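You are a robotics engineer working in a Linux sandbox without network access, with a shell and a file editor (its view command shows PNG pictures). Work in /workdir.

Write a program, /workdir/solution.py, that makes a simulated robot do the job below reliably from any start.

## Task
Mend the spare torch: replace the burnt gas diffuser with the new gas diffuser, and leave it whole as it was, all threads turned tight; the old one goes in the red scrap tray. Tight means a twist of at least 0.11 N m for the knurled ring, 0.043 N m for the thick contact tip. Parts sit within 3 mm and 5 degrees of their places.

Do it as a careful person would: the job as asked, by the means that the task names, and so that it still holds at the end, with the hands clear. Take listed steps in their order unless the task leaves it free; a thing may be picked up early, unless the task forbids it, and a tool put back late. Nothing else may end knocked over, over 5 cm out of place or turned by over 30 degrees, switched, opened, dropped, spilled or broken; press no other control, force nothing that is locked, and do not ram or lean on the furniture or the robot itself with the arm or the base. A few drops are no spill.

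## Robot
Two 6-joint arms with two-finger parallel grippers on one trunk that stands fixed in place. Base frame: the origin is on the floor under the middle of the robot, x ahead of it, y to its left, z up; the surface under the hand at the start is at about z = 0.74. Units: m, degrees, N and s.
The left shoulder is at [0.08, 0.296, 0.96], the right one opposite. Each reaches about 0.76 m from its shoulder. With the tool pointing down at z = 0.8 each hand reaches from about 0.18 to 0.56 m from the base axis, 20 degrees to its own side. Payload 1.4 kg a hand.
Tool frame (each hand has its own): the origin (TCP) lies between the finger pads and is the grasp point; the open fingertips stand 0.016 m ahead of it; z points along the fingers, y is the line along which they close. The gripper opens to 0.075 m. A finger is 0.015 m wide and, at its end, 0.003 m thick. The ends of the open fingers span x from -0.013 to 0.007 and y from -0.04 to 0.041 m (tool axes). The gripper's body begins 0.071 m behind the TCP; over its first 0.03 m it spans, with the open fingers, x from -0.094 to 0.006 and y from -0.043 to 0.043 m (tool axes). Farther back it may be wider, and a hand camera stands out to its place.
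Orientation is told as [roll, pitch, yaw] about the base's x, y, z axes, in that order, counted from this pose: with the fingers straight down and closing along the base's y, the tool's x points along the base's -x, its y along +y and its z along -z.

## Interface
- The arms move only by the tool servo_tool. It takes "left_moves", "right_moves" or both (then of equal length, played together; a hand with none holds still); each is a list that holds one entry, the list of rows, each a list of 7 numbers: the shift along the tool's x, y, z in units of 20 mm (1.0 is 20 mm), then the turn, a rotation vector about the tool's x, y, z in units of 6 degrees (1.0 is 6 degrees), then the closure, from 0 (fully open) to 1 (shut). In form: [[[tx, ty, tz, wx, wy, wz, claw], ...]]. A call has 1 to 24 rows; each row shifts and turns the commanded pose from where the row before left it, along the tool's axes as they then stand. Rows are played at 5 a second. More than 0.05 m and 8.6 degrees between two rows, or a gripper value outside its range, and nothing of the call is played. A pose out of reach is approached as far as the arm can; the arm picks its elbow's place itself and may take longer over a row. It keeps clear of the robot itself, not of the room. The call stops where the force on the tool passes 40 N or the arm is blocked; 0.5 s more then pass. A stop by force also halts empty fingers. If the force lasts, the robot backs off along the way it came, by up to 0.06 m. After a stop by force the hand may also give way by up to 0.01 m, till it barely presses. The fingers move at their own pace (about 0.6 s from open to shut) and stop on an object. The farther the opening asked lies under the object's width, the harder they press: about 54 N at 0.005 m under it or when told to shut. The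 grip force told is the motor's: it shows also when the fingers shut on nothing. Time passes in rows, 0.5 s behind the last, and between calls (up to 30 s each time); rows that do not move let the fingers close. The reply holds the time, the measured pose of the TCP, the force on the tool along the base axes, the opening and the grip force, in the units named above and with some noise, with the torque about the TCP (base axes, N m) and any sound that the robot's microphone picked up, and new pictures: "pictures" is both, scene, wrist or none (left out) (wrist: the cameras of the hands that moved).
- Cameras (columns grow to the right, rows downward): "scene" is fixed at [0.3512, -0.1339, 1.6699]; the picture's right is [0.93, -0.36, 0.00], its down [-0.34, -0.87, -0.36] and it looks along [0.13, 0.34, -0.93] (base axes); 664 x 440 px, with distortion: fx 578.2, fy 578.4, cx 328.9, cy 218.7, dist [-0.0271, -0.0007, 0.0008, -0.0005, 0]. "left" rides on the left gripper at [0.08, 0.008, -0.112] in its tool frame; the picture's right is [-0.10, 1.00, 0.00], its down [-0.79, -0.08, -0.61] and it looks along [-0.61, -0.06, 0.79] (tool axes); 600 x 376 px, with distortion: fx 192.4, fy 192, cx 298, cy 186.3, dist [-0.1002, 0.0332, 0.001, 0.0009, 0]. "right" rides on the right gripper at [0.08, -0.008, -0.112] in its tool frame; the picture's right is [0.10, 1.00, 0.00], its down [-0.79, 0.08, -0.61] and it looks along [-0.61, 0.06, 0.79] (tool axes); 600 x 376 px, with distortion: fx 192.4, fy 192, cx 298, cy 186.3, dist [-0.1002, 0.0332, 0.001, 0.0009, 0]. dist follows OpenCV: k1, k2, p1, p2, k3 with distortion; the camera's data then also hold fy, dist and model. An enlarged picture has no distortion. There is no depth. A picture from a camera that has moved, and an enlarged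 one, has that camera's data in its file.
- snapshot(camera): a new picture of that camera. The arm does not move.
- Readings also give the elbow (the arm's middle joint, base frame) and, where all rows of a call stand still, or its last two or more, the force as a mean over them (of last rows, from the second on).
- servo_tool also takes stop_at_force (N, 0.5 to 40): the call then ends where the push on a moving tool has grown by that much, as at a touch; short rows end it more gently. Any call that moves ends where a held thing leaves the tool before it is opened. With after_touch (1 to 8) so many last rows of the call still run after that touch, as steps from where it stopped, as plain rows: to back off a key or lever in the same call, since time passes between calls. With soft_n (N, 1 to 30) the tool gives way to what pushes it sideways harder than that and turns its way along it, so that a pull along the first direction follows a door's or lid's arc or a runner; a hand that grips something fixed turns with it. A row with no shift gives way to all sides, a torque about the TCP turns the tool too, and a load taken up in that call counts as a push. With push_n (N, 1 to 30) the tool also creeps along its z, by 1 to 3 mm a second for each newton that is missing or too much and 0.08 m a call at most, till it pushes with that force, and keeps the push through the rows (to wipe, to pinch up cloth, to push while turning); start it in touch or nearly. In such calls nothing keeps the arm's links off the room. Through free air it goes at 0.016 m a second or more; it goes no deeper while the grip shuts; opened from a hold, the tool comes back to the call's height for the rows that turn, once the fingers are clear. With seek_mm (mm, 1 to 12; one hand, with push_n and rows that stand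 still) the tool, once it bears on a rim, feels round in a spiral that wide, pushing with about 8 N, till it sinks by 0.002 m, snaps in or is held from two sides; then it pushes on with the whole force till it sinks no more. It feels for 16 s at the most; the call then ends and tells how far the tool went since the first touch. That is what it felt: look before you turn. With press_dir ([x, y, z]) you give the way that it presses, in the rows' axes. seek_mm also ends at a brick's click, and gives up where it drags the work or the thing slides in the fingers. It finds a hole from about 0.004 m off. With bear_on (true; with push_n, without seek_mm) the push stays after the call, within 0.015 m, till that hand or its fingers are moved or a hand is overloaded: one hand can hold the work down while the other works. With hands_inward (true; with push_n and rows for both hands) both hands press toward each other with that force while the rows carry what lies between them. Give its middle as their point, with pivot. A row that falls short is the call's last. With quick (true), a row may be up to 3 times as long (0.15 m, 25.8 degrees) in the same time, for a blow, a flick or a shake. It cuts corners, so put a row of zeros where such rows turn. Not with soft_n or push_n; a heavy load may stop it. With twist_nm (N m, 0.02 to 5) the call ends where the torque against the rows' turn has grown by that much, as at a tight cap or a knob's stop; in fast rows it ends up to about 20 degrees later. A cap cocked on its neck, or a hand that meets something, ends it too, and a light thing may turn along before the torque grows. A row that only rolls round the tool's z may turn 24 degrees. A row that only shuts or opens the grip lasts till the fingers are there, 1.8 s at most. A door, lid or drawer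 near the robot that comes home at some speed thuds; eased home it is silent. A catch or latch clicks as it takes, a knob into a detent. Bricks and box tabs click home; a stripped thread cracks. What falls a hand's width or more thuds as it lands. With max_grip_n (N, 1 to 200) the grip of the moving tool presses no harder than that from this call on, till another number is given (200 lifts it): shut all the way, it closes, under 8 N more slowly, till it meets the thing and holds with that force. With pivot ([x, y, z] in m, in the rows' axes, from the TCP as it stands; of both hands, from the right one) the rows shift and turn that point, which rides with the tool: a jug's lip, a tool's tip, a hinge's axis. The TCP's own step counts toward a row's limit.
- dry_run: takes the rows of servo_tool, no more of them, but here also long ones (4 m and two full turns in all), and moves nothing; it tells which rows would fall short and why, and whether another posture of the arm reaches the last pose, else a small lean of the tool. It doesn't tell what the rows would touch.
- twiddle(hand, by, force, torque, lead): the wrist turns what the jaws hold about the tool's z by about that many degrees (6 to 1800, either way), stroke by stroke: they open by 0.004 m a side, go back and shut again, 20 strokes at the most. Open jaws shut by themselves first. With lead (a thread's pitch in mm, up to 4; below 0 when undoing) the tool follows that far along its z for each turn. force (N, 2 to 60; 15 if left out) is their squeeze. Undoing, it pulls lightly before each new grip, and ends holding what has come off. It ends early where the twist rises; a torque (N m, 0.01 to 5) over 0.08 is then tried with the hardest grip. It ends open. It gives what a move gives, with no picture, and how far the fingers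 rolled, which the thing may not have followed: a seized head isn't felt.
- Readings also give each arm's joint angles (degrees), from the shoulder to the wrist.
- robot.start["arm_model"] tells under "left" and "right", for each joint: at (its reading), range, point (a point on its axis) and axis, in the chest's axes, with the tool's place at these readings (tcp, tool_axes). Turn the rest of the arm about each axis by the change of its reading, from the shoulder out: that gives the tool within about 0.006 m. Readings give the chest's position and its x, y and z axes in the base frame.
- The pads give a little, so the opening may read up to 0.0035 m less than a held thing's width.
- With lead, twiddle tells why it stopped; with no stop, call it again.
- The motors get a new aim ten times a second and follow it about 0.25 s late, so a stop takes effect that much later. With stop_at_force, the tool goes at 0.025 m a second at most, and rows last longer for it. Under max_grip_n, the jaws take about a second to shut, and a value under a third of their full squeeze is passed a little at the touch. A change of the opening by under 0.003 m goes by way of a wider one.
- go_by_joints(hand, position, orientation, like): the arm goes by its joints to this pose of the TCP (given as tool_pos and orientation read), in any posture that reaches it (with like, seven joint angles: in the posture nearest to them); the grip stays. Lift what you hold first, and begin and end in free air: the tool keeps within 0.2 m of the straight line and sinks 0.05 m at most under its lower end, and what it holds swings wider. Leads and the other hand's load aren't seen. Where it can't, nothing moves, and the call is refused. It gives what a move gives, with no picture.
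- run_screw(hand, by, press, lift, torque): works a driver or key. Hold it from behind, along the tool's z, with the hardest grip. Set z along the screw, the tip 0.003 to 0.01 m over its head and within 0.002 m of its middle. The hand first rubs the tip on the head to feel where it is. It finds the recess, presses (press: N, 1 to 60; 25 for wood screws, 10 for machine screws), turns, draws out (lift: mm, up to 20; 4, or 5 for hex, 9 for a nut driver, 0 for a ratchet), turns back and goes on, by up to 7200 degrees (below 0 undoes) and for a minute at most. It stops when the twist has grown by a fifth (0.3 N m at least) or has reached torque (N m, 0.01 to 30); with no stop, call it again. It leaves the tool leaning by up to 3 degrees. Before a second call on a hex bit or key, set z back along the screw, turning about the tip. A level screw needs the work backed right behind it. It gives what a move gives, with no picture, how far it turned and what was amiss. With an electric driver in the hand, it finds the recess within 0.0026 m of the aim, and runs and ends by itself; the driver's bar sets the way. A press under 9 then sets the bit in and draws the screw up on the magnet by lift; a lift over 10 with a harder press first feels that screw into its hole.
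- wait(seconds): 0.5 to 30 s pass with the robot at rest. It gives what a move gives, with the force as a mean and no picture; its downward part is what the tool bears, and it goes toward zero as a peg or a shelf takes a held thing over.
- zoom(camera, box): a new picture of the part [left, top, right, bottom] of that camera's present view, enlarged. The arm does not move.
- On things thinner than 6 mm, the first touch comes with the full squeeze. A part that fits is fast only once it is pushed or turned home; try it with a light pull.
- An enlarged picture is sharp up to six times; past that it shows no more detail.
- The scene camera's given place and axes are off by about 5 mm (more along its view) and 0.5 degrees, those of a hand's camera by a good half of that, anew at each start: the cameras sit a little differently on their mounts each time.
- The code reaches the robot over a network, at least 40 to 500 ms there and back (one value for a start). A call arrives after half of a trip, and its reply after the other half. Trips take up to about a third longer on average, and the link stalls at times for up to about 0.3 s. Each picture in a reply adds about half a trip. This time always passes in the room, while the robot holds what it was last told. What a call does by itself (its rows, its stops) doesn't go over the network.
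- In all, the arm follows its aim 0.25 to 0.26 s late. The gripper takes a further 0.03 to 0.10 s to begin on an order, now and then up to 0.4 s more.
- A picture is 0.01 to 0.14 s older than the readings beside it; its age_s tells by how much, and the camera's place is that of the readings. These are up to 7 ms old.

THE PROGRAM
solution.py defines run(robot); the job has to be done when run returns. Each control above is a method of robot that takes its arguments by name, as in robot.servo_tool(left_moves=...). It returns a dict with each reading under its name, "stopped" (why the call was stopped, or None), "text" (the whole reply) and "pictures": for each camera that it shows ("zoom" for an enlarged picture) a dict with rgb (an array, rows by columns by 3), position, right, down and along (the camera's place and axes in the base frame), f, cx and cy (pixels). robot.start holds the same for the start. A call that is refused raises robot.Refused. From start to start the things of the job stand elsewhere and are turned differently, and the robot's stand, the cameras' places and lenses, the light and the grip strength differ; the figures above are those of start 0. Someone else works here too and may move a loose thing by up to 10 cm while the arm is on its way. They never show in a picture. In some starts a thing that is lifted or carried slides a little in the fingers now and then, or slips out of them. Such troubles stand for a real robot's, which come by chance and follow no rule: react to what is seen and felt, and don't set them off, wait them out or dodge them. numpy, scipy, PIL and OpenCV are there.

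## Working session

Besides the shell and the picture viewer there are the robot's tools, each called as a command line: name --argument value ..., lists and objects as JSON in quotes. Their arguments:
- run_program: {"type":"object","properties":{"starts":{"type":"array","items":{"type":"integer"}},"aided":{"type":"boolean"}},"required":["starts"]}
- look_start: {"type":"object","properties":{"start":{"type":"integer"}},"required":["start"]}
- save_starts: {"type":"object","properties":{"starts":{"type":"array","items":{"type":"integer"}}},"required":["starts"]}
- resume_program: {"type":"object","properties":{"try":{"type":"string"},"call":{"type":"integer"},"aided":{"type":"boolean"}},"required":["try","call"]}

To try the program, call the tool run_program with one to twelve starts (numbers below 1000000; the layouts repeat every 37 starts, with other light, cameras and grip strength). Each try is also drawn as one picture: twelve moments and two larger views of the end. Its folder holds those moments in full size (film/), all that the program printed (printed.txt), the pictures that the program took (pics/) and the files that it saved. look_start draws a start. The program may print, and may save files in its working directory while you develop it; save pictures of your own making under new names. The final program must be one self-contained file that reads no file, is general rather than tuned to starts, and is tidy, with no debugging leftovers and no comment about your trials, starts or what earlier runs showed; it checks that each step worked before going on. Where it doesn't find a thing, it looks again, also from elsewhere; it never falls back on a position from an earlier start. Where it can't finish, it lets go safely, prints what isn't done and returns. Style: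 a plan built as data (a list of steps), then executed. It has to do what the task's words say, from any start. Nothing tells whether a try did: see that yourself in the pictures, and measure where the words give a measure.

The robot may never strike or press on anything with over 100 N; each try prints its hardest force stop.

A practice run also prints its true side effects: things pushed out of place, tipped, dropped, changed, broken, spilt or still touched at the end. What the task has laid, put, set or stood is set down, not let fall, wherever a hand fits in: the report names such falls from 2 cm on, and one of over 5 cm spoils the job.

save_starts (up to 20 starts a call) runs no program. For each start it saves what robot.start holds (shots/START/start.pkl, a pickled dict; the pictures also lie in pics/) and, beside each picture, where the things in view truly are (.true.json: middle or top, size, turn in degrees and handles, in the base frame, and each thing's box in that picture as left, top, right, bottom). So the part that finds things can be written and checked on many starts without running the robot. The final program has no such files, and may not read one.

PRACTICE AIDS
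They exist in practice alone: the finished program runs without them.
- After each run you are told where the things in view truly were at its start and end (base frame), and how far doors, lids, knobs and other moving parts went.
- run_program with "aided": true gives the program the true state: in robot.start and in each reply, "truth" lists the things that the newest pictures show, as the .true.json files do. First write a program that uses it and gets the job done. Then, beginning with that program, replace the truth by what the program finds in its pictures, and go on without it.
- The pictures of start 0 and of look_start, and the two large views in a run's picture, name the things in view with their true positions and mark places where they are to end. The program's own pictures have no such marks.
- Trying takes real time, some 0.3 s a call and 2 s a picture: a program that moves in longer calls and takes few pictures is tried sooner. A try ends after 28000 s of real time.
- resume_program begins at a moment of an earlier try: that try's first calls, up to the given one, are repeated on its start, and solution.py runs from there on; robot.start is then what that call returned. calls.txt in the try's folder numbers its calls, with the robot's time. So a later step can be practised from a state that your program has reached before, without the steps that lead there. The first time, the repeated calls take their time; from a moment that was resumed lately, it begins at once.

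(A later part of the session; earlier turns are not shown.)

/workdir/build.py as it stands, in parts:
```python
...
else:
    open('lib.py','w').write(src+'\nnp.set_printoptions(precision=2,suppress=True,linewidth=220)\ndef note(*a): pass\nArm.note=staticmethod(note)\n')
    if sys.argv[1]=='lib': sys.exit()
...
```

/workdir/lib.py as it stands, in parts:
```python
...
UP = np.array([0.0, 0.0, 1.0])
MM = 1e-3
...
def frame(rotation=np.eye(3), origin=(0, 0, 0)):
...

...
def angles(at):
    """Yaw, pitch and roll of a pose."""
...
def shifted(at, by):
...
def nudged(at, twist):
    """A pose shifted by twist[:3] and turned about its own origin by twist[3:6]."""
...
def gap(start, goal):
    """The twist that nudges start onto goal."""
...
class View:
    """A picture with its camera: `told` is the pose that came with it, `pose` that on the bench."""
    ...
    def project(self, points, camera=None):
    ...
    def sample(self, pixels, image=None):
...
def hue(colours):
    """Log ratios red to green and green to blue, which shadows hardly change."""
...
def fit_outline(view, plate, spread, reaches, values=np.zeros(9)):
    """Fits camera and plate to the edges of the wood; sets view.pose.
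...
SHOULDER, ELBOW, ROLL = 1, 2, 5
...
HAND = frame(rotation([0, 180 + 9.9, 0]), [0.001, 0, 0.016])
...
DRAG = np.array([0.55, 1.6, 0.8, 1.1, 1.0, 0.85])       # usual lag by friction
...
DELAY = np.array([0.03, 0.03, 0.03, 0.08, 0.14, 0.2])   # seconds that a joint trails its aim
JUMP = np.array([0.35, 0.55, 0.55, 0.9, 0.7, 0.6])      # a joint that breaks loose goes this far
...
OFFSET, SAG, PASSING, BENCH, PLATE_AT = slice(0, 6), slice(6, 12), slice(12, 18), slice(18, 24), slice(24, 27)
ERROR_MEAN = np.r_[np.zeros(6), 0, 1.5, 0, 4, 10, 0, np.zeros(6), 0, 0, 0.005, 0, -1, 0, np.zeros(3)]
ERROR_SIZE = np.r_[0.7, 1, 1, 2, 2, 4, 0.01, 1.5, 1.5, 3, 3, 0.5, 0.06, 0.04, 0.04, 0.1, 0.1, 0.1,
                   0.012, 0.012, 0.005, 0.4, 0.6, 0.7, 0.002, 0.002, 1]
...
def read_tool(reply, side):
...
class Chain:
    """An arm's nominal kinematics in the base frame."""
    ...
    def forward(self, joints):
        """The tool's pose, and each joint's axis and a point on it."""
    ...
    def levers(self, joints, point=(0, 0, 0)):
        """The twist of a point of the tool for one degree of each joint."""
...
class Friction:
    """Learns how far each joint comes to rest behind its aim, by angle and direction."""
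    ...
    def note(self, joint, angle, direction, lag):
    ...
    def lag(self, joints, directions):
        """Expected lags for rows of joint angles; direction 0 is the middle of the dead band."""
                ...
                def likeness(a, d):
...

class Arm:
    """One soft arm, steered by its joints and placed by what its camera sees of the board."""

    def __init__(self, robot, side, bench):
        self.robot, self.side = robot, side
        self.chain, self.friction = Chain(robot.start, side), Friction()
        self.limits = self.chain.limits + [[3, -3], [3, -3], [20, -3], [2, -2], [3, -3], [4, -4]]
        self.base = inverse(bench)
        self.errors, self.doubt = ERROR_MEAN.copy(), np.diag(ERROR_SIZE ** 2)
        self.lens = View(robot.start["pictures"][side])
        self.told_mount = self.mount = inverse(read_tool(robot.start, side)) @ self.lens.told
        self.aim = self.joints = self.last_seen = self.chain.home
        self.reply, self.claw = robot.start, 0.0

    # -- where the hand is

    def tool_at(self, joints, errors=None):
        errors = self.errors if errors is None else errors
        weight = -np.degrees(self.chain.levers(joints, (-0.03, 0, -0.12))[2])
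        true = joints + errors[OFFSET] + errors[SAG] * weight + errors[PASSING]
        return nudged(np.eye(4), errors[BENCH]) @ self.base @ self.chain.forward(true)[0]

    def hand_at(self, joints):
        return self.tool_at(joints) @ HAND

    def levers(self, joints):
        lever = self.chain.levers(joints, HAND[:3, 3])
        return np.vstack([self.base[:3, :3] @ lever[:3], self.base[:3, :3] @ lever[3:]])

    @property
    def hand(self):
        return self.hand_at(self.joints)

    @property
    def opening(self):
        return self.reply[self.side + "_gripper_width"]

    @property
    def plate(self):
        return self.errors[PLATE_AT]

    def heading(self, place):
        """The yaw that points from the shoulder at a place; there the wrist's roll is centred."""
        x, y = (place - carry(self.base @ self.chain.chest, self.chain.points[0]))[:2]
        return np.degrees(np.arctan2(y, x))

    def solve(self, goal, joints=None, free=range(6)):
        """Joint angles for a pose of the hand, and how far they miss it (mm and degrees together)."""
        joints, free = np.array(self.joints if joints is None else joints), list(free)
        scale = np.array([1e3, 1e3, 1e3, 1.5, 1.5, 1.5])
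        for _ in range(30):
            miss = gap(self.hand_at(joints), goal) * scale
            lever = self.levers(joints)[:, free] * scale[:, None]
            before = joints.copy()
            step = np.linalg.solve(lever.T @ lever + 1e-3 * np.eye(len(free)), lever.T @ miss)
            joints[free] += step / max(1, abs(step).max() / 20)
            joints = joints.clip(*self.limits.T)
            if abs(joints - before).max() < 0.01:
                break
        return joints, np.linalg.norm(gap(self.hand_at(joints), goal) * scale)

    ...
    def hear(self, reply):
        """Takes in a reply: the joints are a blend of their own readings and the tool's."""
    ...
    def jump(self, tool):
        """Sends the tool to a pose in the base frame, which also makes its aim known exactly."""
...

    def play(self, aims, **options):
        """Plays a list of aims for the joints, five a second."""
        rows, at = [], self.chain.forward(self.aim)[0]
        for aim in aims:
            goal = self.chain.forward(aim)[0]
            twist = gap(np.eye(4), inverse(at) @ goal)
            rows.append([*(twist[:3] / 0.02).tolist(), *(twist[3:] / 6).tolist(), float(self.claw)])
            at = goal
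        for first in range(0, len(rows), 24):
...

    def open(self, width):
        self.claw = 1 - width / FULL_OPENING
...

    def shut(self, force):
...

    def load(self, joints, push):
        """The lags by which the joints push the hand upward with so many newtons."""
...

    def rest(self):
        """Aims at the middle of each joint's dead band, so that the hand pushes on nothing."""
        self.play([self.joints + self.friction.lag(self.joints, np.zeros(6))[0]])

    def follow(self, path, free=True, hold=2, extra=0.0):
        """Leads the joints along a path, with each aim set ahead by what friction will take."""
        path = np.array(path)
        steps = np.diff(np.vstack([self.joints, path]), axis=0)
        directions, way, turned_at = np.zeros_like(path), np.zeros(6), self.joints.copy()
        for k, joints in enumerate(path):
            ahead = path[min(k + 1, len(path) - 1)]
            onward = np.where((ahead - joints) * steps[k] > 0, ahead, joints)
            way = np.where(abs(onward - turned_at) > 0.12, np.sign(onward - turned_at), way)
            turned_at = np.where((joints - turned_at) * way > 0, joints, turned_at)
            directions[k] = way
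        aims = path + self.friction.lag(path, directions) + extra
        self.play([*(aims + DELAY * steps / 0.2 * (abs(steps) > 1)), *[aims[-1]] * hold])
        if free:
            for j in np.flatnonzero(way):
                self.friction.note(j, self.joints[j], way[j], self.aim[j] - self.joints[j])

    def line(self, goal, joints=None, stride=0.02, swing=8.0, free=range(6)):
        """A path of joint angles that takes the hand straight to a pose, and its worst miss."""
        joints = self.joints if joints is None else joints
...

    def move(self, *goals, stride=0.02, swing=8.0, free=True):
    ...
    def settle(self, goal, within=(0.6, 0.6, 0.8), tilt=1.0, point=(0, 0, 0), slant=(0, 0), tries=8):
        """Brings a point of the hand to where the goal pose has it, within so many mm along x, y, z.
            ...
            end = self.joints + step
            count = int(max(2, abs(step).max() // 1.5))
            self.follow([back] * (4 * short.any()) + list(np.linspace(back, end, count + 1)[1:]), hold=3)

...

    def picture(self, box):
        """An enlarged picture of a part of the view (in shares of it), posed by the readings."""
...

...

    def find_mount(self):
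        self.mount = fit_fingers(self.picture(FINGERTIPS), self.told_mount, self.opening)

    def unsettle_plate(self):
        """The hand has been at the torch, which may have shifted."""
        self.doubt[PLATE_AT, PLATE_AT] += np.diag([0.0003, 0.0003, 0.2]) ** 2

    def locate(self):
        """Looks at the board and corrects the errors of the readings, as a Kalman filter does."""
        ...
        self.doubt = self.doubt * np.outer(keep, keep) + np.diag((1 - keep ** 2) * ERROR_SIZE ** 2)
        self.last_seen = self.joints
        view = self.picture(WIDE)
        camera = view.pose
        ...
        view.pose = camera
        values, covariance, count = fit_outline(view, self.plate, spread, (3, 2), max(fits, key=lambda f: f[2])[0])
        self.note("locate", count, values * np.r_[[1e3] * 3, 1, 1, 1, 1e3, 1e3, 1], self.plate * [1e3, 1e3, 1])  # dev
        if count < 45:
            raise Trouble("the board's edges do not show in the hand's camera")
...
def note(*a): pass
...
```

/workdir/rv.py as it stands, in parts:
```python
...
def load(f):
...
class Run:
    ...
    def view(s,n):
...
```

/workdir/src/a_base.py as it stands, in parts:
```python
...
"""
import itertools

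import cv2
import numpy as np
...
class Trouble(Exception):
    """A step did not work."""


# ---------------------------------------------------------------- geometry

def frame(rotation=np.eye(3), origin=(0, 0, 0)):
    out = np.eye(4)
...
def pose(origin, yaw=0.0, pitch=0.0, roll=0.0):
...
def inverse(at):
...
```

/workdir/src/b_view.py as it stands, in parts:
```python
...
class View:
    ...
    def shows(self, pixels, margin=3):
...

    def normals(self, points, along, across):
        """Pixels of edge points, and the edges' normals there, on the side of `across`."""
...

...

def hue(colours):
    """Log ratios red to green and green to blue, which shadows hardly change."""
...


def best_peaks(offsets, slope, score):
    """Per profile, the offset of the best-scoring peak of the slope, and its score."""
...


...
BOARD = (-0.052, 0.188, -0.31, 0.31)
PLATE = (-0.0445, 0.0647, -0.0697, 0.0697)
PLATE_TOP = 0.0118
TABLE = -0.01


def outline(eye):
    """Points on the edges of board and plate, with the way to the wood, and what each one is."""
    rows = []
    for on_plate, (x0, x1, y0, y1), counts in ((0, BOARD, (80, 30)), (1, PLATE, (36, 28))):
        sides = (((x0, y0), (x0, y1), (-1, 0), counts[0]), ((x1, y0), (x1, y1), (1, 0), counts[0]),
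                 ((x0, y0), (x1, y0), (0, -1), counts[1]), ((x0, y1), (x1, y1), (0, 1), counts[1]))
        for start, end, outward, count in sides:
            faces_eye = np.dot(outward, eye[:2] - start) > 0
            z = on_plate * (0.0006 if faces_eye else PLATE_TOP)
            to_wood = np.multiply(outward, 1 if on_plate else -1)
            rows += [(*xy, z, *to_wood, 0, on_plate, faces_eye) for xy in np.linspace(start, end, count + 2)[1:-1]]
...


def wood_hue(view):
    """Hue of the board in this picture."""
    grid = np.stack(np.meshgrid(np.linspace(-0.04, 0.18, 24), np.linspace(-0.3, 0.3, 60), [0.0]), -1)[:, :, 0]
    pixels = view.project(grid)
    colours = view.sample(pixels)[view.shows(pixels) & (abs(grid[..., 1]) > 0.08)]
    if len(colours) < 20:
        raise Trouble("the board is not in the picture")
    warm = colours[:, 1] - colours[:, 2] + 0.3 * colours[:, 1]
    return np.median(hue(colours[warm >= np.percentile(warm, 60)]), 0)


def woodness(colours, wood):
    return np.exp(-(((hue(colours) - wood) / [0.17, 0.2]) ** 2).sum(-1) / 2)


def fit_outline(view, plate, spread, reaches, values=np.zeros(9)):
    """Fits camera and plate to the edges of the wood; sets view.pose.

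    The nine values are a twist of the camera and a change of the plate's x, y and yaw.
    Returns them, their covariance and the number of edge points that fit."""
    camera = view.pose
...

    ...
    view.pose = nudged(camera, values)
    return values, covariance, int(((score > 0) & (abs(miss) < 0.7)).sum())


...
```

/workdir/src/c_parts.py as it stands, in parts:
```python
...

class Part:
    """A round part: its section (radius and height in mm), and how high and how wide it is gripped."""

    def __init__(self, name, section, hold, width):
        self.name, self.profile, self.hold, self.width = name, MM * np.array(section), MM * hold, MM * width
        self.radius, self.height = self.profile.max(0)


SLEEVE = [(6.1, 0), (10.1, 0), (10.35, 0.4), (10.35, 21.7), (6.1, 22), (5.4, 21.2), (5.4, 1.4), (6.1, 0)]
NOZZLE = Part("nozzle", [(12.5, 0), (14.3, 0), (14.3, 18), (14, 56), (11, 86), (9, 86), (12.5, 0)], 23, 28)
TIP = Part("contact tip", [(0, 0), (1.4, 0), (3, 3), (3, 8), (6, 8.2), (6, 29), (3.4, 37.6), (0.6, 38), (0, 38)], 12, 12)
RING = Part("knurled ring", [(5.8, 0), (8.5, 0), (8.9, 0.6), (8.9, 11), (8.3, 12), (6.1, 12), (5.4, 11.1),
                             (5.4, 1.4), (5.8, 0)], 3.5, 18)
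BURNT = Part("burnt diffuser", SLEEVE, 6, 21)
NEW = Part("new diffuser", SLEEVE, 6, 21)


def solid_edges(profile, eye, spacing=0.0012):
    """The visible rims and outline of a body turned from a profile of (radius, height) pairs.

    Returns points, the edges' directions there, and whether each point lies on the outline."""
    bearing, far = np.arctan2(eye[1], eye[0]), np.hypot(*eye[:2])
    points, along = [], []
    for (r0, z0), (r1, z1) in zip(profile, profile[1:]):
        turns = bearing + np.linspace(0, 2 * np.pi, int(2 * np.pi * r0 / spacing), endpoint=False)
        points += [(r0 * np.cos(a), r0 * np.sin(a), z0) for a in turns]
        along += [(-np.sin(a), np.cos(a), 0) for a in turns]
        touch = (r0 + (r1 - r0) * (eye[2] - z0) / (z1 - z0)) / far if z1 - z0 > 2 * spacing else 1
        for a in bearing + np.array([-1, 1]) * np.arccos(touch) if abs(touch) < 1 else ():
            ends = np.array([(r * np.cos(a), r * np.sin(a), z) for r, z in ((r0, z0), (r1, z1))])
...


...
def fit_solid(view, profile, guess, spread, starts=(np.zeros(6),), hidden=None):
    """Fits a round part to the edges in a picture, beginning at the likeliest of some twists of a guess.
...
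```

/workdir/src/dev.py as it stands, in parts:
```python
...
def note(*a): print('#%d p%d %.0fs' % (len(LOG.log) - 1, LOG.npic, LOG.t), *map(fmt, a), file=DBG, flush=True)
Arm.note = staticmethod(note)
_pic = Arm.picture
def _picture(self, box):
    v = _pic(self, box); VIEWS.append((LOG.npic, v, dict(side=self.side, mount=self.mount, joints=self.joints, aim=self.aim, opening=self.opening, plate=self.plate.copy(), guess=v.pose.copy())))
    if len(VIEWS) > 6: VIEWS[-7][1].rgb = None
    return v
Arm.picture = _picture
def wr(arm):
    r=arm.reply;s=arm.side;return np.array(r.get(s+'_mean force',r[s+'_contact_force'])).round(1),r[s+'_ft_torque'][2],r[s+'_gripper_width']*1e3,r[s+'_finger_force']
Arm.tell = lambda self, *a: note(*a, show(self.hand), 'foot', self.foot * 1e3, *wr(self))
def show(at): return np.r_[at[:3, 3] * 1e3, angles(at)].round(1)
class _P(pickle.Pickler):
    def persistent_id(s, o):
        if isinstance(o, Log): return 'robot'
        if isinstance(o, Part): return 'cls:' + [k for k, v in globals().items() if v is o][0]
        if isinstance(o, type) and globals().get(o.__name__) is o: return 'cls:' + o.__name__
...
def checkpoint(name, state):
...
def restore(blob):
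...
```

View /workdir/tmp/m.png

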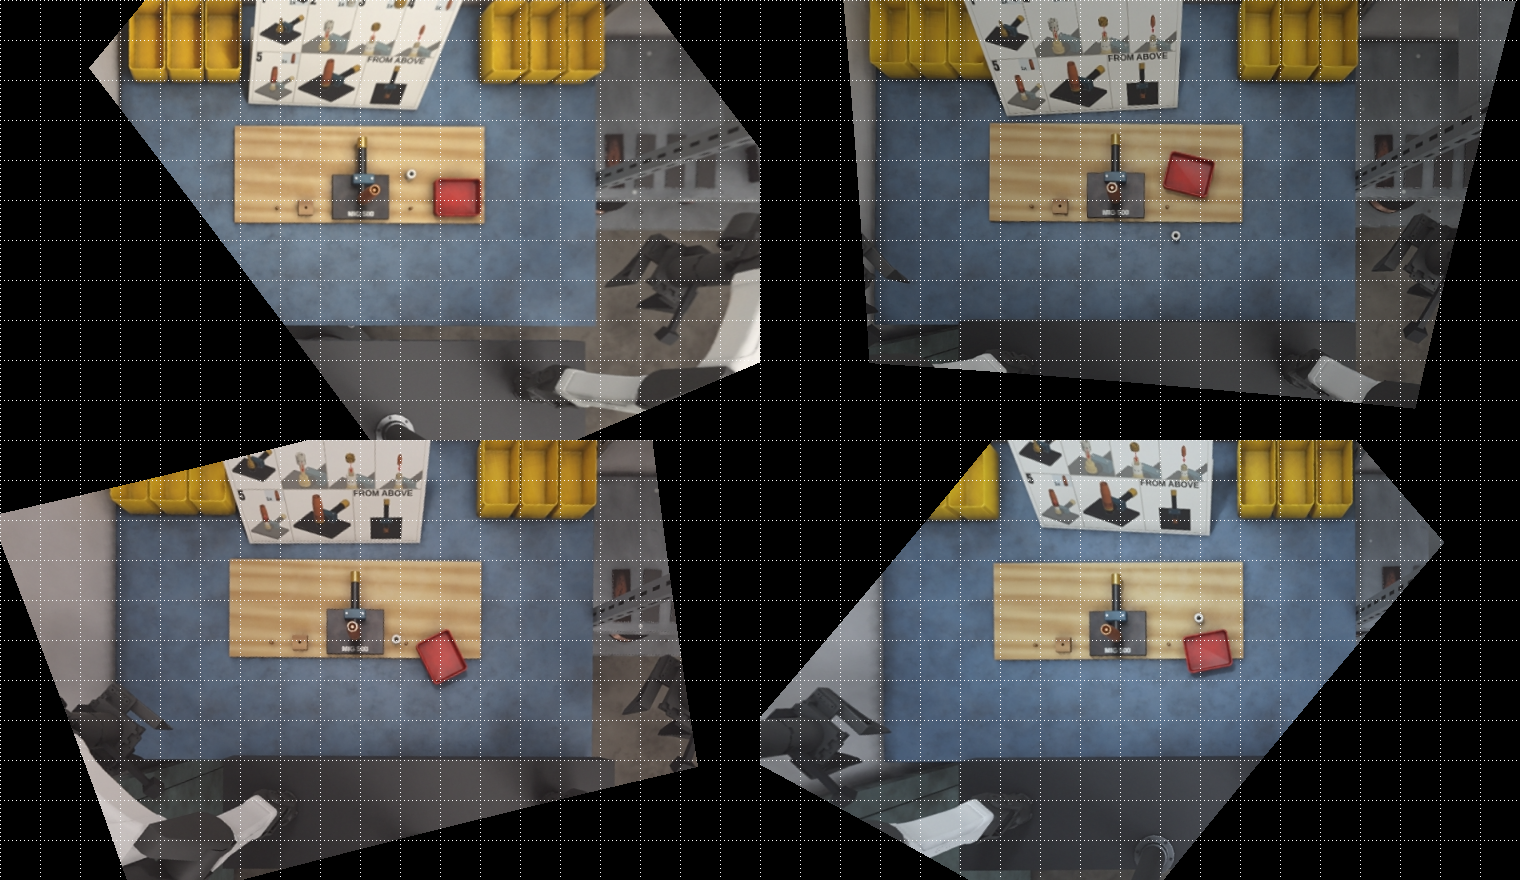

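```bash
cd /workdir
cat > tmp/a4.py <<'E'
import sys;sys.path.insert(0,'.')
from rv import *
def data():
    for d in sorted(glob.glob('runs/015*')):
        if d.endswith('40'): continue
        log=pickle.load(open(d+'/log.pkl','rb'));T={t['name']:t for l in log for t in l[2].get('truth') or []}
        yield d,View(load(d+'/pics/003_scene.png')),T
if __name__=='__main__':
  for d,v,T in data():
    o=np.array(T['copper nozzle']['centre'])*[1,1,0]+[0,0,.75]
    def at(p,r):
        g=np.stack(np.meshgrid(*[np.linspace(-r,r,9)]*2,[0]),-1)[:,:,0]+p;c=v.sample(v.project(g)).reshape(-1,3);return np.r_[np.median(hue(c),0),np.median(c[:,1])]
    print(d[-2:],'wood',at(o+[.09,.2,0],.06),'tray',at(T['red scrap tray']['centre'],.03),'table',at(o+[-.15,.1,0],.05),'bin',at(o+[.34,-.4,0],.03),'noz',at(o+[0,0,.08],.004))
E
python3 tmp/a4.py;  python3 mont.py tmp/m.png 4 0.45 runs/015_*/pics/005_zoom.png
```

```text
38 wood [  0.13   0.32 158.66] tray [ 0.82  0.05 72.5 ] table [ -0.15  -0.12 116.31] bin [  0.2    1.07 118.44] noz [ 0.42  0.19 49.56]
39 wood [  0.18   0.33 166.62] tray [ 0.83  0.06 75.46] table [ -0.11  -0.1  126.56] bin [  0.27   1.14 127.35] noz [  0.37   0.34 100.  ]
42 wood [  0.16   0.34 135.89] tray [ 0.74  0.04 71.48] table [ -0.17  -0.14 103.22] bin [  0.22   1.07 116.93] noz [ 0.24  0.22 82.83]
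43 wood [  0.16   0.33 126.63] tray [ 0.73  0.03 68.53] table [-0.14 -0.13 96.96] bin [  0.22   1.17 100.26] noz [ 0.41  0.2  45.71]
44 wood [  0.2    0.34 141.78] tray [ 0.68  0.02 83.25] table [ -0.13  -0.16 104.1 ] bin [  0.25   1.08 109.98] noz [ 0.49  0.25 56.32]
45 wood [  0.19   0.35 146.62] tray [ 0.73  0.04 86.3 ] table [ -0.12  -0.13 109.83] bin [  0.24   1.04 130.74] noz [ 0.58  0.34 56.98]
46 wood [  0.2    0.33 147.65] tray [ 0.75  0.04 83.29] table [ -0.09  -0.12 106.59] bin [  0.26   1.15 122.3 ] noz [ 0.42  0.15 57.48]
48 wood [  0.15   0.31 168.62] tray [ 0.66  0.01 97.38] table [ -0.15  -0.15 121.74] bin [  0.21   1.06 136.22] noz [  0.18   0.17 140.31]
50 wood [  0.13   0.29 156.18] tray [ 0.72 -0.01 81.09] table [ -0.19  -0.18 115.62] bin [  0.18   1.01 123.18] noz [ 0.39  0.19 60.96]
52 wood [  0.21   0.35 143.09] tray [ 0.73  0.03 83.  ] table [ -0.11  -0.13 105.82] bin [  0.26   1.12 120.58] noz [ 0.48  0.25 56.25]
54 wood [  0.13   0.32 163.58] tray [ 0.74  0.03 81.11] table [ -0.16  -0.14 114.28] bin [  0.2    1.19 137.42] noz [ 0.41  0.22 62.56]
```

View /workdir/tmp/m.png

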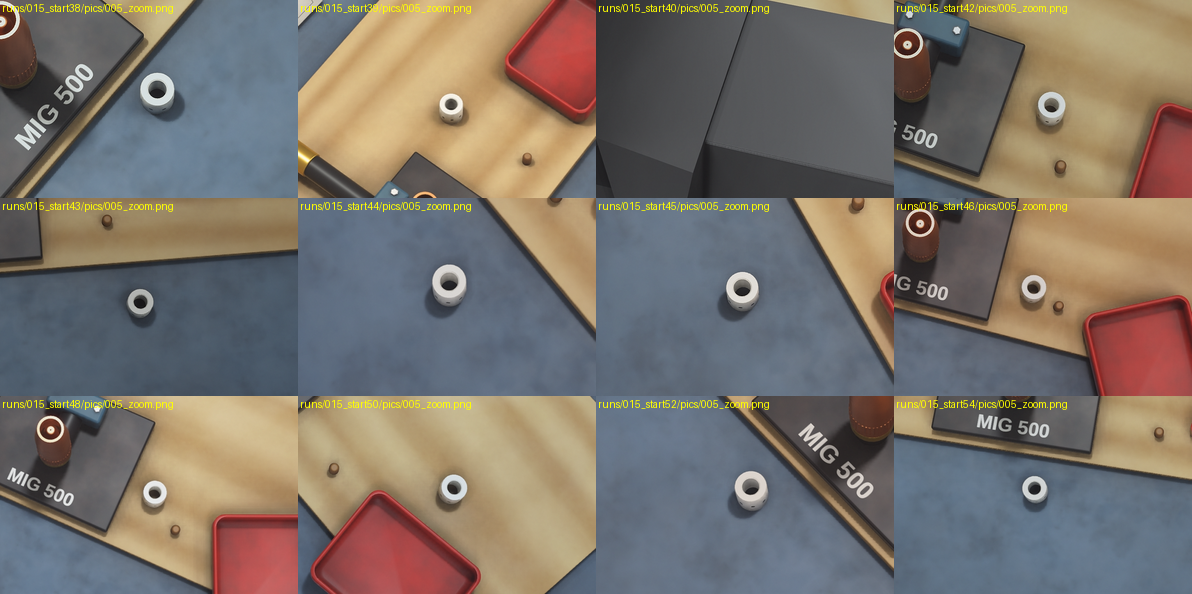

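```bash
cd /workdir && cp -r src src_old && python3 - <<'E'
import re
def sub(f,a,b,n=1):
    s=open(f).read();assert a in s,(f,a);open(f,'w').write(s.replace(a,b) if n==0 else s.replace(a,b,n))
f='src/a_base.py'
sub(f,'import itertools\n','import itertools\nfrom collections import namedtuple\n')
sub(f,'''    """A step did not work."""
''','''    """A step did not work."""


class Lost(Trouble):
    """A part is not in the fingers, or not where it was seen."""
''')
f='src/b_view.py'
sub(f,'''    def normals(self, points, along, across):''','''    def overhead(self, area, height, cell):
        """A level grid of points over an area (x from, x to, y from, y to), and their colours."""
        grid = level_grid(area, height, cell)
        pixels = self.project(grid)
        return grid, self.sample(pixels) * self.shows(pixels)[..., None]

    def normals(self, points, along, across):''')
sub(f,'''def hue(colours):''','''def level_grid(area, height, cell):
    xs, ys = (np.arange(low, high + cell / 2, cell) for low, high in (area[:2], area[2:]))
    return np.stack(np.meshgrid(xs, ys, [height], indexing="ij"), -1)[:, :, 0]


def hue(colours):''')
sub(f,'''def best_peaks(''','''def likeness(colours, wanted):
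    """How near colours come to a hue, from 0 to 1."""
    return np.exp(-(((hue(colours) - wanted) / [0.17, 0.2]) ** 2).sum(-1) / 2)


def best_peaks(''')
s=open(f).read()
a=s.index('def wood_hue');b=s.index('def fit_outline')
s=s[:a]+'''def wood_hue(view):
    """Hue of the board in this picture."""
    colours = view.overhead(BOARD, 0.0, 0.01)[1]
    colours = colours[likeness(colours, WOOD) > 0.25]
    if len(colours) < 20:
        raise Trouble("the board is not in the picture")
    return np.median(hue(colours), 0)


'''+s[b:]
open(f,'w').write(s)
sub(f,'woodness(colours, wood)','likeness(colours, wood)')
sub(f,'''PLATE_TOP = 0.0118
TABLE = -0.01
''','''PLATE_TOP = 0.0118
TABLE = -0.01
BEVEL = 0.0008
WOOD = (0.17, 0.35)


def inside(area, points):
    x, y = points[..., 0], points[..., 1]
    return (area[0] < x) & (x < area[1]) & (area[2] < y) & (y < area[3])


def floor_under(point):
    return np.r_[point[:2], PLATE_TOP if inside(PLATE, point) else 0.0 if inside(BOARD, point) else TABLE]
''')
sub(f,"z = on_plate * (0.0006 if faces_eye else PLATE_TOP)","z = on_plate * (0.0006 if faces_eye else PLATE_TOP) - BEVEL")
sub(f,"Returns them, their covariance and the number of edge points that fit.","Returns them, their covariance and how many edge points fit on the board and on the plate.")
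sub(f,"    return values, covariance, int(((score > 0) & (abs(miss) < 0.7)).sum())","    return values, covariance, np.bincount(on_plate[(score > 0) & (abs(miss) < 0.7)], minlength=2)")
E
cat > tmp/a5.py <<'E'
import sys;sys.path.insert(0,'.')
from rv import *
# wood hue in hand cameras
for s in range(20):
    st=pickle.load(open('shots/%d/start.pkl'%s,'rb'))
    T={t['name']:t for f in glob.glob('shots/%d/pics/*.true.json'%s) for t in (lambda j:j if isinstance(j,list) else j['things'])(json.load(open(f)))}
    o=np.array(T['torch parts board']['centre'])-[.068,0,0] if 'torch parts board' in T else np.array(T['copper nozzle']['centre'])
    out=[]
    for c in('left','right'):
        v=View(st['pictures'][c]);v.pose=inverse(pose([o[0],o[1],.75]))@v.told;col=v.overhead(BOARD,0,.01)[1].reshape(-1,3)
        warm=col[:,1]-col[:,2]+.3*col[:,1];out+=[np.median(hue(col[warm>=np.percentile(warm,70)]),0),wood_hue(v)]
    print(s,*out)
E
python3 build.py lib; python3 tmp/a5.py
```

```text
0 [0.15 0.32] [0.16 0.31] [0.16 0.32] [0.16 0.32]
1 [0.14 0.29] [0.14 0.28] [0.08 0.27] [0.08 0.26]
2 [0.12 0.25] [0.12 0.24] [0.11 0.28] [0.13 0.28]
3 [0.13 0.28] [0.14 0.27] [0.09 0.3 ] [0.1  0.31]
4 [0.11 0.29] [0.12 0.28] [0.12 0.28] [0.13 0.29]
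5 [0.13 0.28] [0.14 0.27] [0.11 0.3 ] [0.12 0.28]
6 [0.13 0.26] [0.13 0.25] [0.16 0.3 ] [0.16 0.29]
7 [0.09 0.29] [0.1  0.27] [0.1 0.3] [0.1  0.23]
8 [0.13 0.26] [0.13 0.25] [0.11 0.28] [0.13 0.28]
9 [0.15 0.33] [0.15 0.31] [0.1  0.29] [0.1  0.26]
10 [0.11 0.29] [0.12 0.27] [0.06 0.24] [0.05 0.22]
11 [0.12 0.31] [0.13 0.3 ] [0.04 0.26] [0.05 0.25]
12 [0.21 0.36] [0.19 0.32] [0.1 0.3] [0.12 0.3 ]
13 [0.13 0.31] [0.13 0.29] [0.08 0.29] [0.08 0.27]
14 [0.13 0.29] [0.15 0.29] [0.14 0.28] [0.15 0.29]
15 [0.12 0.29] [0.13 0.27] [0.15 0.32] [0.16 0.31]
16 [0.13 0.27] [0.14 0.27] [0.1  0.27] [0.11 0.26]
17 [0.14 0.3 ] [0.14 0.28] [0.12 0.29] [0.13 0.28]
18 [0.11 0.29] [0.13 0.28] [0.13 0.29] [0.13 0.26]
19 [0.13 0.27] [0.14 0.26] [0.12 0.29] [0.12 0.28]
```

```bash
cd /workdir && cat > ed.py <<'E'
def sub(f,a,b,n=1):
    f='src/'+f+'.py';s=open(f).read();assert a in s,(f,a);open(f,'w').write(s.replace(a,b) if n==0 else s.replace(a,b,n))
def cut(f,a,b,new):
    """replace from a up to (not including) b"""
    f='src/'+f+'.py';s=open(f).read();i=s.index(a);j=s.index(b,i+1) if b else len(s);open(f,'w').write(s[:i]+new+s[j:])
E
python3 - <<'E'
from ed import *
sub('b_view','WOOD = (0.17, 0.35)','WOOD = (0.15, 0.32)')
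sub('b_view','WOOD) > 0.25]','WOOD) > 0.4]')
sub('b_view','    return np.median(hue(colours), 0)','    return np.median(hue(colours[colours[:, 1] >= np.median(colours[:, 1])]), 0)')

cut('c_parts','class Part:','def solid_edges','''class Part:
    """A round part of the torch, with lengths given in mm.

    section: radius and height of its corners; seat: the height of its foot on the torch;
    hold, width, force: how high above its foot, how wide and how hard it is gripped;
    ledges: the heights where it can catch on its way down the stem, each with the play there;
    turns, twist: the length of its thread and the torque (N m) to which it is tightened."""

    def __init__(self, name, section, seat, hold, width, force, ledges=((91, 0.7),), turns=0, twist=0.0):
        self.name, self.force, self.turns, self.twist = name, force, turns, twist
        self.profile, self.ledges = MM * np.array(section), MM * np.array(ledges)
        self.seat, self.hold, self.width = MM * seat, MM * hold, MM * width
        self.radius, self.height = self.profile.max(0)


STEM_TOP = 0.091
PITCH = 0.001
SLEEVE = [(6.1, 0), (10.1, 0), (10.35, 0.4), (10.35, 21.7), (6.1, 22), (5.4, 21.2), (5.4, 1.4), (6.1, 0)]
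NOZZLE = Part("nozzle", [(12.5, 0), (14.3, 0), (14.3, 18), (14, 56), (11, 86), (9, 86), (12.5, 0)],
              seat=38, hold=20, width=28, force=40, ledges=[(121, 2.5), (87, 1.5), (75, 1.0), (53, 0.7)])
TIP = Part("contact tip", [(0, 0), (1.4, 0), (3, 3), (3, 8), (6, 8.2), (6, 29), (3.4, 37.6), (0.6, 38), (0, 38)],
           seat=83, hold=13, width=12, force=30, turns=4, twist=0.08)
RING = Part("knurled ring", [(5.8, 0), (8.5, 0), (8.9, 0.6), (8.9, 11), (8.3, 12), (6.1, 12), (5.4, 11.1), (5.4, 1.4),
                             (5.8, 0)], seat=75, hold=4, width=17.5, force=32, turns=3, twist=0.15)
BURNT = Part("burnt diffuser", SLEEVE, seat=53, hold=6, width=20.7, force=22)
NEW = Part("new diffuser", SLEEVE, seat=53, hold=6, width=20.7, force=22)


''')
s=open('src/c_parts.py').read()+'''

# ---------------------------------------------------------------- cameras

Block = namedtuple("Block", "x y half_x half_y top yaw", defaults=[0.0])

WORK_AREA = (-0.24, 0.19, -0.36, 0.34)
RED = (0.72, 0.03)


def peaks(grid, score, apart, count):
    """The points of a grid where a score is highest, so many cells apart."""
    rows, columns = np.nonzero((score == ndimage.maximum_filter(score, 2 * apart + 1)) & (score > 0))
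    order = np.argsort(-score[rows, columns])[:count]
    return grid[rows[order], columns[order]]


def find_tray(view):
    grid, colours = view.overhead(WORK_AREA, 0.016, 0.002)
    red = ndimage.binary_opening(likeness(colours, RED) > 0.4, np.ones((3, 3)))
    for middle in peaks(grid, ndimage.gaussian_filter(red * 1.0, 18) - 0.25, 20, 1):
        points = grid[red & (np.linalg.norm(grid - middle, axis=-1) < 0.085)]
        (x, y), size, yaw = cv2.minAreaRect(np.float32(points[:, :2] / MM))
        if 70 < min(size) and max(size) < 140:
            return Block(x * MM, y * MM, *np.where(np.equal(size, max(size)), 0.056, 0.046), 0.028, yaw)
    raise Lost("the red tray is not to be seen")


def white_spots(view):
    """Where small white things may stand."""
    grid, colours = view.overhead(WORK_AREA, 0.016, 0.0015)
    white = np.sqrt(colours.min(-1))
    score = ndimage.gaussian_filter(ndimage.white_tophat(white, 21), 4)
    return [floor_under(point) for point in peaks(grid, score * ~inside(PLATE, grid), 12, 4)]


class Camera:
    """One of the robot's cameras; `eye` is its pose on the bench."""

    eye = np.eye(4)

    def __init__(self, robot, name):
        self.robot, self.name = robot, name
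        self.lens = View(robot.start["pictures"][name])

    def picture(self, box):
        """An enlarged picture of a part of the view, given in shares of it."""
        box = (np.reshape(box, (2, 2)) * self.lens.size).ravel()
        view = View(self.robot.zoom(camera=self.name, box=[int(round(v)) for v in box])["pictures"]["zoom"])
        view.pose = self.eye
        return view

    def picture_of(self, points):
        pixels = self.lens.project(points, self.eye).reshape(-1, 2) / self.lens.size
        half = np.clip(np.ptp(pixels, axis=0).max() / 2, 1 / 12, 0.5)
        middle = np.clip((pixels.min(0) + pixels.max(0)) / 2, half, 1 - half)
        return self.picture(np.r_[middle - half, middle + half])

    def closeup(self, point, size):
        return self.picture_of(point + size * np.vstack([np.eye(3), -np.eye(3)]))

    def spot(self, part, place, reach, rise=0.0001):
        """Where a standing part's foot is, looked for within `reach` of a place and `rise` of its height."""
        view = self.closeup(place + UP * part.height / 2, part.height / 2 + 0.012 + reach)
        aside, up = (0.0007 * np.arange(-(span // 0.0007), span // 0.0007 + 1) for span in (reach, 2 * rise))
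        starts = [np.array([*shift, 0, 0, 0]) for shift in itertools.product(aside, aside, up)]
        spread = np.diag([reach, reach, rise, 0.1, 0.1, 0.01]) ** 2
        at, share = fit_solid(view, part.profile, frame(origin=place), spread, starts)
        self.note("spot", self.name, part.name, place * 1e3, at[:3, 3] * 1e3, share)  # dev
        if share < 0.25:
            raise Lost("the %s does not stand where it should" % part.name)
        return at[:3, 3]


class Overview(Camera):
    """The fixed camera, which finds the board and with it the bench frame."""

    def __init__(self, robot):
        super().__init__(robot, "scene")
        view = self.picture((0, 0, 1, 1))
        model = level_grid(np.add(BOARD, (-0.03, 0.03, -0.03, 0.03)), 0.0, 0.005)
        pattern = np.float32(inside(BOARD, model) & ~inside(PLATE, model))
        matches = []
        for yaw in range(-40, 41, 2):
            level = pose([0, 0, 0.74 - TABLE], yaw)
            view.pose = inverse(level) @ view.told
            grid, colours = view.overhead((0.05, 1.0, -0.9, 0.9), 0.0, 0.005)
            fit = cv2.matchTemplate(np.float32(likeness(colours, WOOD)), pattern, cv2.TM_CCOEFF)
            best = np.unravel_index(fit.argmax(), fit.shape)
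            matches.append((fit[best] / (pattern.var() * pattern.size), level @ pose(grid[best] - model[0, 0])))
        match, self.bench = max(matches, key=lambda m: m[0])
        if match < 0.35:
            raise Trouble("the board is not to be seen")
        view.pose = inverse(self.bench) @ view.told
        values, _, counts = fit_outline(view, np.zeros(3), np.diag([0.01] * 3 + [0.7] * 3 + [0.002, 0.002, 1]) ** 2, (6, 3, 2))
        self.note("overview", match, self.bench[:3, 3], angles(self.bench), counts, values)  # dev
        self.eye = view.pose
'''
open('src/c_parts.py','w').write(s)

f='d_arm'
cut(f,'class Arm:','    # -- where the hand is','''class Arm(Camera):
    """One soft arm, steered by its joints and placed by what its camera sees of the board."""

    def __init__(self, robot, side):
        super().__init__(robot, side)
        self.chain, self.friction = Chain(robot.start, side), Friction()
        self.limits = self.chain.limits + [[3, -3], [3, -3], [20, -3], [2, -2], [3, -3], [4, -4]]
        self.errors, self.doubt = ERROR_MEAN.copy(), np.diag(ERROR_SIZE ** 2)
        self.told_mount = self.mount = inverse(read_tool(robot.start, side)) @ self.lens.told
        self.aim = self.joints = self.last_seen = self.chain.home
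        self.base, self.reply, self.claw = np.eye(4), robot.start, 0.0

''')
sub(f,'self.side','self.name',0)
sub(f,'''    @property
    def opening(self):''','''    @property
    def eye(self):
        return self.tool_at(self.joints) @ self.mount

    @property
    def shoulder(self):
        return carry(self.base @ self.chain.chest, self.chain.points[0])

    @property
    def opening(self):''')
cut(f,'        x, y = (place - carry(self.base','    def solve','''        x, y = (place - self.shoulder)[:2]
        return np.degrees(np.arctan2(y, x)) + self.errors[ROLL]

''')
sub(f,'[1e3, 1e3, 1e3, 1.5, 1.5, 1.5]','[1e3, 1e3, 1e3, 0.5, 0.5, 0.5]')
cut(f,'    def play(self','    def open(self','''    def slack(self):
        """The middle of each joint's dead band: aimed there, the hand pushes on nothing."""
        return self.joints + self.friction.lag(self.joints, np.zeros(6))[0]

    def reset_aim(self):
        self.jump(self.chain.forward(self.slack())[0])

    def play(self, aims, **options):
        """Plays a list of aims for the joints, five a second."""
        rows, at = [], self.chain.forward(self.aim)[0]
        for aim in aims:
            goal = self.chain.forward(aim)[0]
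            twist = gap(np.eye(4), inverse(at) @ goal)
            rows.append([*twist[:3] / 0.02, *twist[3:] / 6, self.claw])
            at = goal
        for first in range(0, len(rows), 24):
            part = np.array(rows[first:first + 24]).round(9)
            quick = np.linalg.norm(part[:, :3], axis=1).max() > 2.45 or np.linalg.norm(part[:, 3:6], axis=1).max() > 1.4
            reply = self.robot.servo_tool(**{self.name + "_moves": [part.tolist()]}, **options,
                                          **({"quick": True} if quick else {}))
            self.aim = np.array(aims[first + len(part) - 1])
            self.hear(reply)
            if reply["stopped"] or "out of reach" in reply["text"]:
                short = abs(self.aim - self.joints).max() > 5
                self.reset_aim()
                if reply["stopped"] or short:
                    raise Trouble("a move ended early (%s)" % (reply["stopped"] or "out of reach"))

''')
cut(f,'    def load(self','    def line(self','''    def rest(self):
        self.play([self.slack()])

    def follow(self, path, free=True, hold=2, extra=0.0):
        """Leads the joints along a path, with each aim set ahead by what friction and delay will take."""
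        path = np.array(path)
        steps = np.diff(np.vstack([self.joints, path]), axis=0)
        directions, way, turned_at = np.zeros_like(path), np.zeros(6), self.joints.copy()
        for k, joints in enumerate(path):
            ahead = path[min(k + 1, len(path) - 1)]
            onward = np.where((ahead - joints) * steps[k] > 0, ahead, joints)
            way = np.where(abs(onward - turned_at) > 0.35 * JUMP, np.sign(onward - turned_at), way)
            turned_at = np.where((joints - turned_at) * way > 0, joints, turned_at)
            directions[k] = way
        times = 0.2 * np.arange(len(path))
        early = np.transpose([np.interp(times + delay, times, joint) for delay, joint in zip(DELAY, path.T)])
        aims = early + self.friction.lag(path, directions) + extra
        self.play([*aims, *[aims[-1]] * hold])
        last_run = (steps * np.cumprod((directions == way)[::-1], axis=0)[::-1]).sum(0)
        for j in np.flatnonzero(free & (way * last_run > 0.9 * JUMP)):
            self.friction.note(j, self.joints[j], way[j], self.aim[j] - self.joints[j])

''')
sub(f,'''            count = int(max(2, abs(step).max() // 1.5))
            self.follow([back] * (4 * short.any()) + list(np.linspace(back, end, count + 1)[1:]), hold=3)''','''            to_go = np.linspace(1, 0, int(abs(step).max()) + 4)[1:, None] ** 2
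            self.follow([back] * (4 * short.any()) + list(end + to_go * (back - end)))''')
cut(f,'    def picture(self, box):','    def find_mount','')
cut(f,'    def unsettle_plate','    def locate','')
sub(f,'''        self.last_seen = self.joints
''','''        self.doubt[PLATE_AT, PLATE_AT] += np.diag([0.0003, 0.0003, 0.2]) ** 2
        self.last_seen = self.joints
''')
sub(f,'''        values, covariance, count = fit_outline(view, self.plate, spread, (3, 2), max(fits, key=lambda f: f[2])[0])
        self.note("locate", count,''','''        values, covariance, counts = fit_outline(view, self.plate, spread, (3, 2), max(fits, key=lambda f: f[2].sum())[0])
        self.note("locate", counts,''')
sub(f,'if count < 45','if counts.sum() < 45')

sub('dev','Arm.note = staticmethod(note)\n_pic = Arm.picture','Camera.note = staticmethod(note)\n_pic = Camera.picture')
sub('dev',"dict(side=self.side, mount=self.mount, joints=self.joints, aim=self.aim, opening=self.opening, plate=self.plate.copy(), guess=v.pose.copy())","dict(side=self.name, mount=self.mount, joints=self.joints, aim=self.aim, opening=self.opening, plate=self.plate.copy(), guess=v.pose.copy(), grip=self.grip) if self.name != 'scene' else {}")
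sub('dev','Arm.picture = _picture','Camera.picture = _picture')
sub('dev','s=arm.side','s=arm.name')
s=open('build.py').read().replace('Arm.note=','Camera.note=');open('build.py','w').write(s)
E
cat > src/e_hand.py <<'E'


# ---------------------------------------------------------------- handling parts

SPINNERS = (0, 3, 4, 5)
SWEEP = 100
GAPE = 0.018

# Points of the hand in the tool frame; on a finger, y counts from its pad.
FINGER_HULL = MM * np.array([(5, 3, 16), (-5, 3, 16), (6, 6, 0), (-19, 4, 0), (6, 12, -24), (-45, 8, -24),
                             (6, 20, -50), (-70, 14, -50)])
BODY_HULL = MM * np.array([*itertools.product((-94, -60, -27, 6), (-43, -15, 15, 43), [-71]),
                           *itertools.product((55, 80, 105), (-30, 0, 30), [-88])])


def distances(points, blocks):
    """How far the nearest of some blocks is from each point."""
    away = [np.full(points.shape[:-1], 1.0)]
    for block in blocks:
        x, y, z = np.moveaxis(carry(inverse(pose([block.x, block.y, block.top], block.yaw)), points), -1, 0)
        away.append(np.max([abs(x) - block.half_x, abs(y) - block.half_y, z], axis=0))
    return np.min(away, axis=0)


class Hand(Arm):
    """An arm that handles round parts.

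    `grip` is the pose in the hand of the part held or aimed at, `turn` the hand's yaw from its heading."""

    part, grip, turn = None, np.eye(4), 0.0
    calibrated = parked = False

    # -- choosing poses

    @property
    def foot(self):
        return (self.hand @ self.grip)[:3, 3]

    def on_stem(self, height):
        return np.r_[self.plate[:2], height]

    def reaches(self, goal):
        return self.solve(goal)[0][ELBOW] > 35

    def eased(self, goal, grip=np.eye(4)):
        """The hand's pose that has what it grips at a goal, leaning outward as far as the arm needs."""
        axis = pose([0, 0, 0], self.heading(goal[:3, 3]))[:3, 1]
        for lean in range(0, 46):
            leaning = nudged(goal, np.r_[0, 0, 0, -lean * axis]) @ inverse(grip)
            if self.reaches(leaning):
                return leaning
        raise Trouble("a place is out of the %s arm's reach" % self.name)

    def holding(self, place):
        """The hand's pose that has the part upright with its foot at a place."""
        return self.eased(pose(place, self.heading(place) + self.turn), self.grip)

    def best_turn(self, part, grip, place, blocks):
        """The turn that leaves the hand most room at a place, after how good it is."""
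        hull = np.vstack([BODY_HULL, *((FINGER_HULL + [0, (part.width + GAPE) / 2, 0]) * [1, s, 1] for s in (-1, 1))])
        blocks = [b for b in blocks if b.top > place[2] + 0.003 and distances(place * [1, 1, 0], [b]) > 0]
        choices = []
        for turn in range(-90, 91, 10):
            goal = pose(place, self.heading(place) + turn) @ inverse(grip)
            room = distances(carry(goal @ inverse(HAND), hull), blocks).min()
            choices.append((min(room / MM, 12) - abs(turn) / 20, turn, shifted(goal, 0.01 * UP)))
        choices.sort(key=lambda choice: -choice[0])
        return next(((merit, turn) for merit, turn, goal in choices if self.reaches(goal)), (-np.inf, 0))

    def best_grip(self, part, places, blocks):
        """The grip that has reach and room at all places with the least lean, after how good it is."""
        choices = []
        for lean in (0, 2, 4, 6, 8, 11, 14, 18, 22)[4 * (part is NOZZLE):]:
            grip = inverse(pose(part.hold * UP, 0, -lean))
            choices.append((min(self.best_turn(part, grip, place, blocks)[0] for place in places) - lean / 6, grip))
        return max(choices, key=lambda choice: choice[0])

    # -- going about

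    def park(self, heading=None):
        """Folds the arm to its side, out of the fixed camera's way."""
        if self.calibrated and not self.parked:
            self.move(self.eased(shifted(self.hand, UP * max(0.17 - self.hand[2, 3], 0))))
        heading = {"left": 60, "right": -80}[self.name] if heading is None else heading
        shoulder = carry(self.chain.chest, self.chain.points[0])
        self.jump(pose([*shoulder[:2], 1.0], heading) @ pose([0.18, 0, 0]) @ np.diag([-1.0, 1, -1, 1]))
        self.parked = True

    def travel(self, goal, height):
        """Goes up, across and down to a pose, with fingers and part above a height on the way."""
        if self.parked:
            self.park(heading=0)
            self.parked = False
        top = height + (self.part.hold if self.part else 0)
        if self.hand[2, 3] < top - 0.003:
            self.move(self.eased(shifted(self.hand, UP * (top - self.hand[2, 3]))), stride=0.012)
        self.reset_aim()
        self.move(self.eased(shifted(goal, UP * max(top - goal[2, 3], 0))), self.eased(goal))

    def calibrate(self):
        """Learns from pictures where the camera sits on the hand and how the arm's readings err."""
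        side = np.sign(self.shoulder[1])
        for x, y in ((-0.06, 0.17 * side), (-0.01, 0.24 * side), (-0.01, 0.13 * side), (-0.06, -0.13 * side)):
            self.travel(pose([x, y, 0.14], 0, 5), 0.17)
            try:
                self.find_mount()
                break
            except Trouble as trouble:
                print("Looking again, since %s." % trouble)
        else:
            raise Trouble("the %s camera's place on the hand is not known" % self.name)
        self.note("mount", gap(self.told_mount, self.mount) * [1e3, 1e3, 1e3, 1, 1, 1])  # dev
        self.locate()
        place = np.array([-0.04, 0.04 * side, 0.16])
        for turn in (50, -50):
            self.travel(pose(place, self.heading(place) + turn, -8), 0.16)
            self.locate()
        self.note("errors", self.errors)  # dev
        self.calibrated = True

    def approach(self, place, within=(0.9, 0.9, 1.0), slant=(0, 0)):
        """Brings the part's foot to a place, within so many mm, as confirmed by the camera."""
        self.locate()
        for _ in range(3):
            if self.settle(self.holding(place), within, 1.4, self.grip[:3, 3], slant, tries=0):
                break
            self.settle(self.holding(place), np.multiply(within, 0.85), 1.1, self.grip[:3, 3], slant)
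            self.locate()
        self.tell("approached", place * 1e3)  # dev

    def slide(self, place, stride=0.004):
        """Moves the part's foot to a place, in touch with whatever guides or stops it."""
        self.move(self.holding(place), stride=stride, free=False)
        self.tell("slid", place * 1e3)  # dev

    def heave(self, by):
        """Lifts or lowers the hand by the shoulder alone, along a known arc; returns how far it went."""
        before = self.hand[2, 3]
        end = self.joints + np.eye(6)[SHOULDER] * by / self.levers(self.joints)[2, SHOULDER]
        self.follow(np.linspace(self.joints, end, 7)[1:], free=False, hold=3)
        self.tell("heaved", by * 1e3, (self.hand[2, 3] - before) * 1e3)  # dev
        return self.hand[2, 3] - before

    # -- gripping

    def grasp(self, part, place):
        """Shuts the fingers on a part that stands at a place."""
        self.rest()
        self.shut(part.force)
        self.part = part
        self.feel()
        self.locate()
        self.grip = inverse(self.hand) @ pose(place, angles(self.hand)[0])
        self.tell("grasped")  # dev

    def feel(self):
        if not -3 * MM < self.opening - self.part.width < 1.5 * MM:
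            raise Lost("the %s is not in the fingers" % self.part.name)

    def inspect(self):
        """Looks how the part sits in the fingers."""
        self.feel()
        part = self.part
        view = self.closeup(carry(self.hand @ self.grip, UP * part.height / 2), part.height / 2 + 0.012)
        view.pose = inverse(HAND) @ self.mount
        guess = pose(self.grip[:3, 3] * [1, 0, 1], 0, angles(self.grip)[1])
        fits = []
        for heights, rise in (([0], 0.0001), (np.arange(-8, 3.0), 0.003)):
            starts = [np.array([x * MM, 0, z * MM, 0, tilt, 0])
                      for x, z, tilt in itertools.product(np.arange(-5, 5.1, 0.5), heights, range(-9, 10, 3))]
            fits.append(fit_solid(view, part.profile, guess, np.diag([0.003, 0.0005, rise, 1, 4, 0.01]) ** 2, starts))
        (firm, firm_share), (slid, slid_share) = fits
        self.note("inspect", part.name, show(self.grip), show(firm), firm_share, show(slid), slid_share)  # dev
        self.grip = slid if slid_share > firm_share + 0.06 else firm

    def release(self):
        self.rest()
        self.open(self.part.width + GAPE)
        self.part = None

    # -- fitting

    def wiggle(self):
        """Rocks the soft wrist, so that a part that bears on a chamfer slides off it."""
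        turns = np.radians(np.arange(0, 900, 45))
        sway = np.outer(3.0 * np.sin(turns), np.eye(6)[3]) + np.outer(2.0 * np.cos(turns), np.eye(6)[4])
        self.play([*(self.aim + sway), *[self.aim] * 2])
        self.tell("wiggled")  # dev

    def enter(self, mouth, play):
        """Leads the part's foot down past a mouth that leaves it some play."""
        lever = self.levers(self.solve(self.holding(mouth))[0])[:3, SHOULDER]
        way = lever / lever[2]
        if self.foot[2] > mouth[2] + 0.01:
            self.slide(mouth + 0.006 * UP, stride=0.006)
        for _ in range(6):
            self.approach(mouth + 0.004 * way, (play / MM, play / MM, 2.0), way[:2])
            self.heave(mouth[2] - 0.007 - self.foot[2])
            if self.foot[2] > mouth[2] - 0.0025:
                self.wiggle()
            self.locate()
            if self.foot[2] < mouth[2] - 0.0025:
                return
            self.slide(mouth + 0.006 * UP)
            self.inspect()
        raise Trouble("the %s does not go into its place" % self.part.name)

    def set_down(self, place):
        """Lowers the part toward a place and on, until something bears it."""
        if self.foot[2] > place[2] + 0.005:
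            self.slide(place + 0.002 * UP)
        for _ in range(8):
            before = self.foot[2]
            self.slide(np.r_[place[:2], before - 0.006])
            if self.foot[2] > before - 0.002:
                return
        raise Trouble("nothing bears the %s" % self.part.name)

    # -- threads

    def spin(self, turn, swing=16.0, hold=2, extra=0.0):
        """Spins the hand about the stem to a turn, while shoulder and elbow stand still."""
        path = [self.joints]
        middle = self.on_stem(self.hand[2, 3])
        offset = frame(origin=self.grip[:3, 3] * [1, 1, 0])
        for between in np.linspace(self.turn, turn, int(abs(turn - self.turn) / swing) + 2)[1:]:
            path.append(self.solve(pose(middle, self.heading(middle) + between) @ inverse(offset), path[-1], SPINNERS)[0])
        self.follow(path[1:], free=self.part is None, hold=hold, extra=extra)
        self.turn = turn
        self.tell("spun", turn, self.aim[ROLL] - self.joints[ROLL])  # dev

    def regrip(self, turn, turns_out):
        """Lets a threaded part go, spins back to a turn and grips the part again."""
        part = self.part
        self.release()
        self.grip = pose(-part.hold * UP)
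        self.spin(turn)
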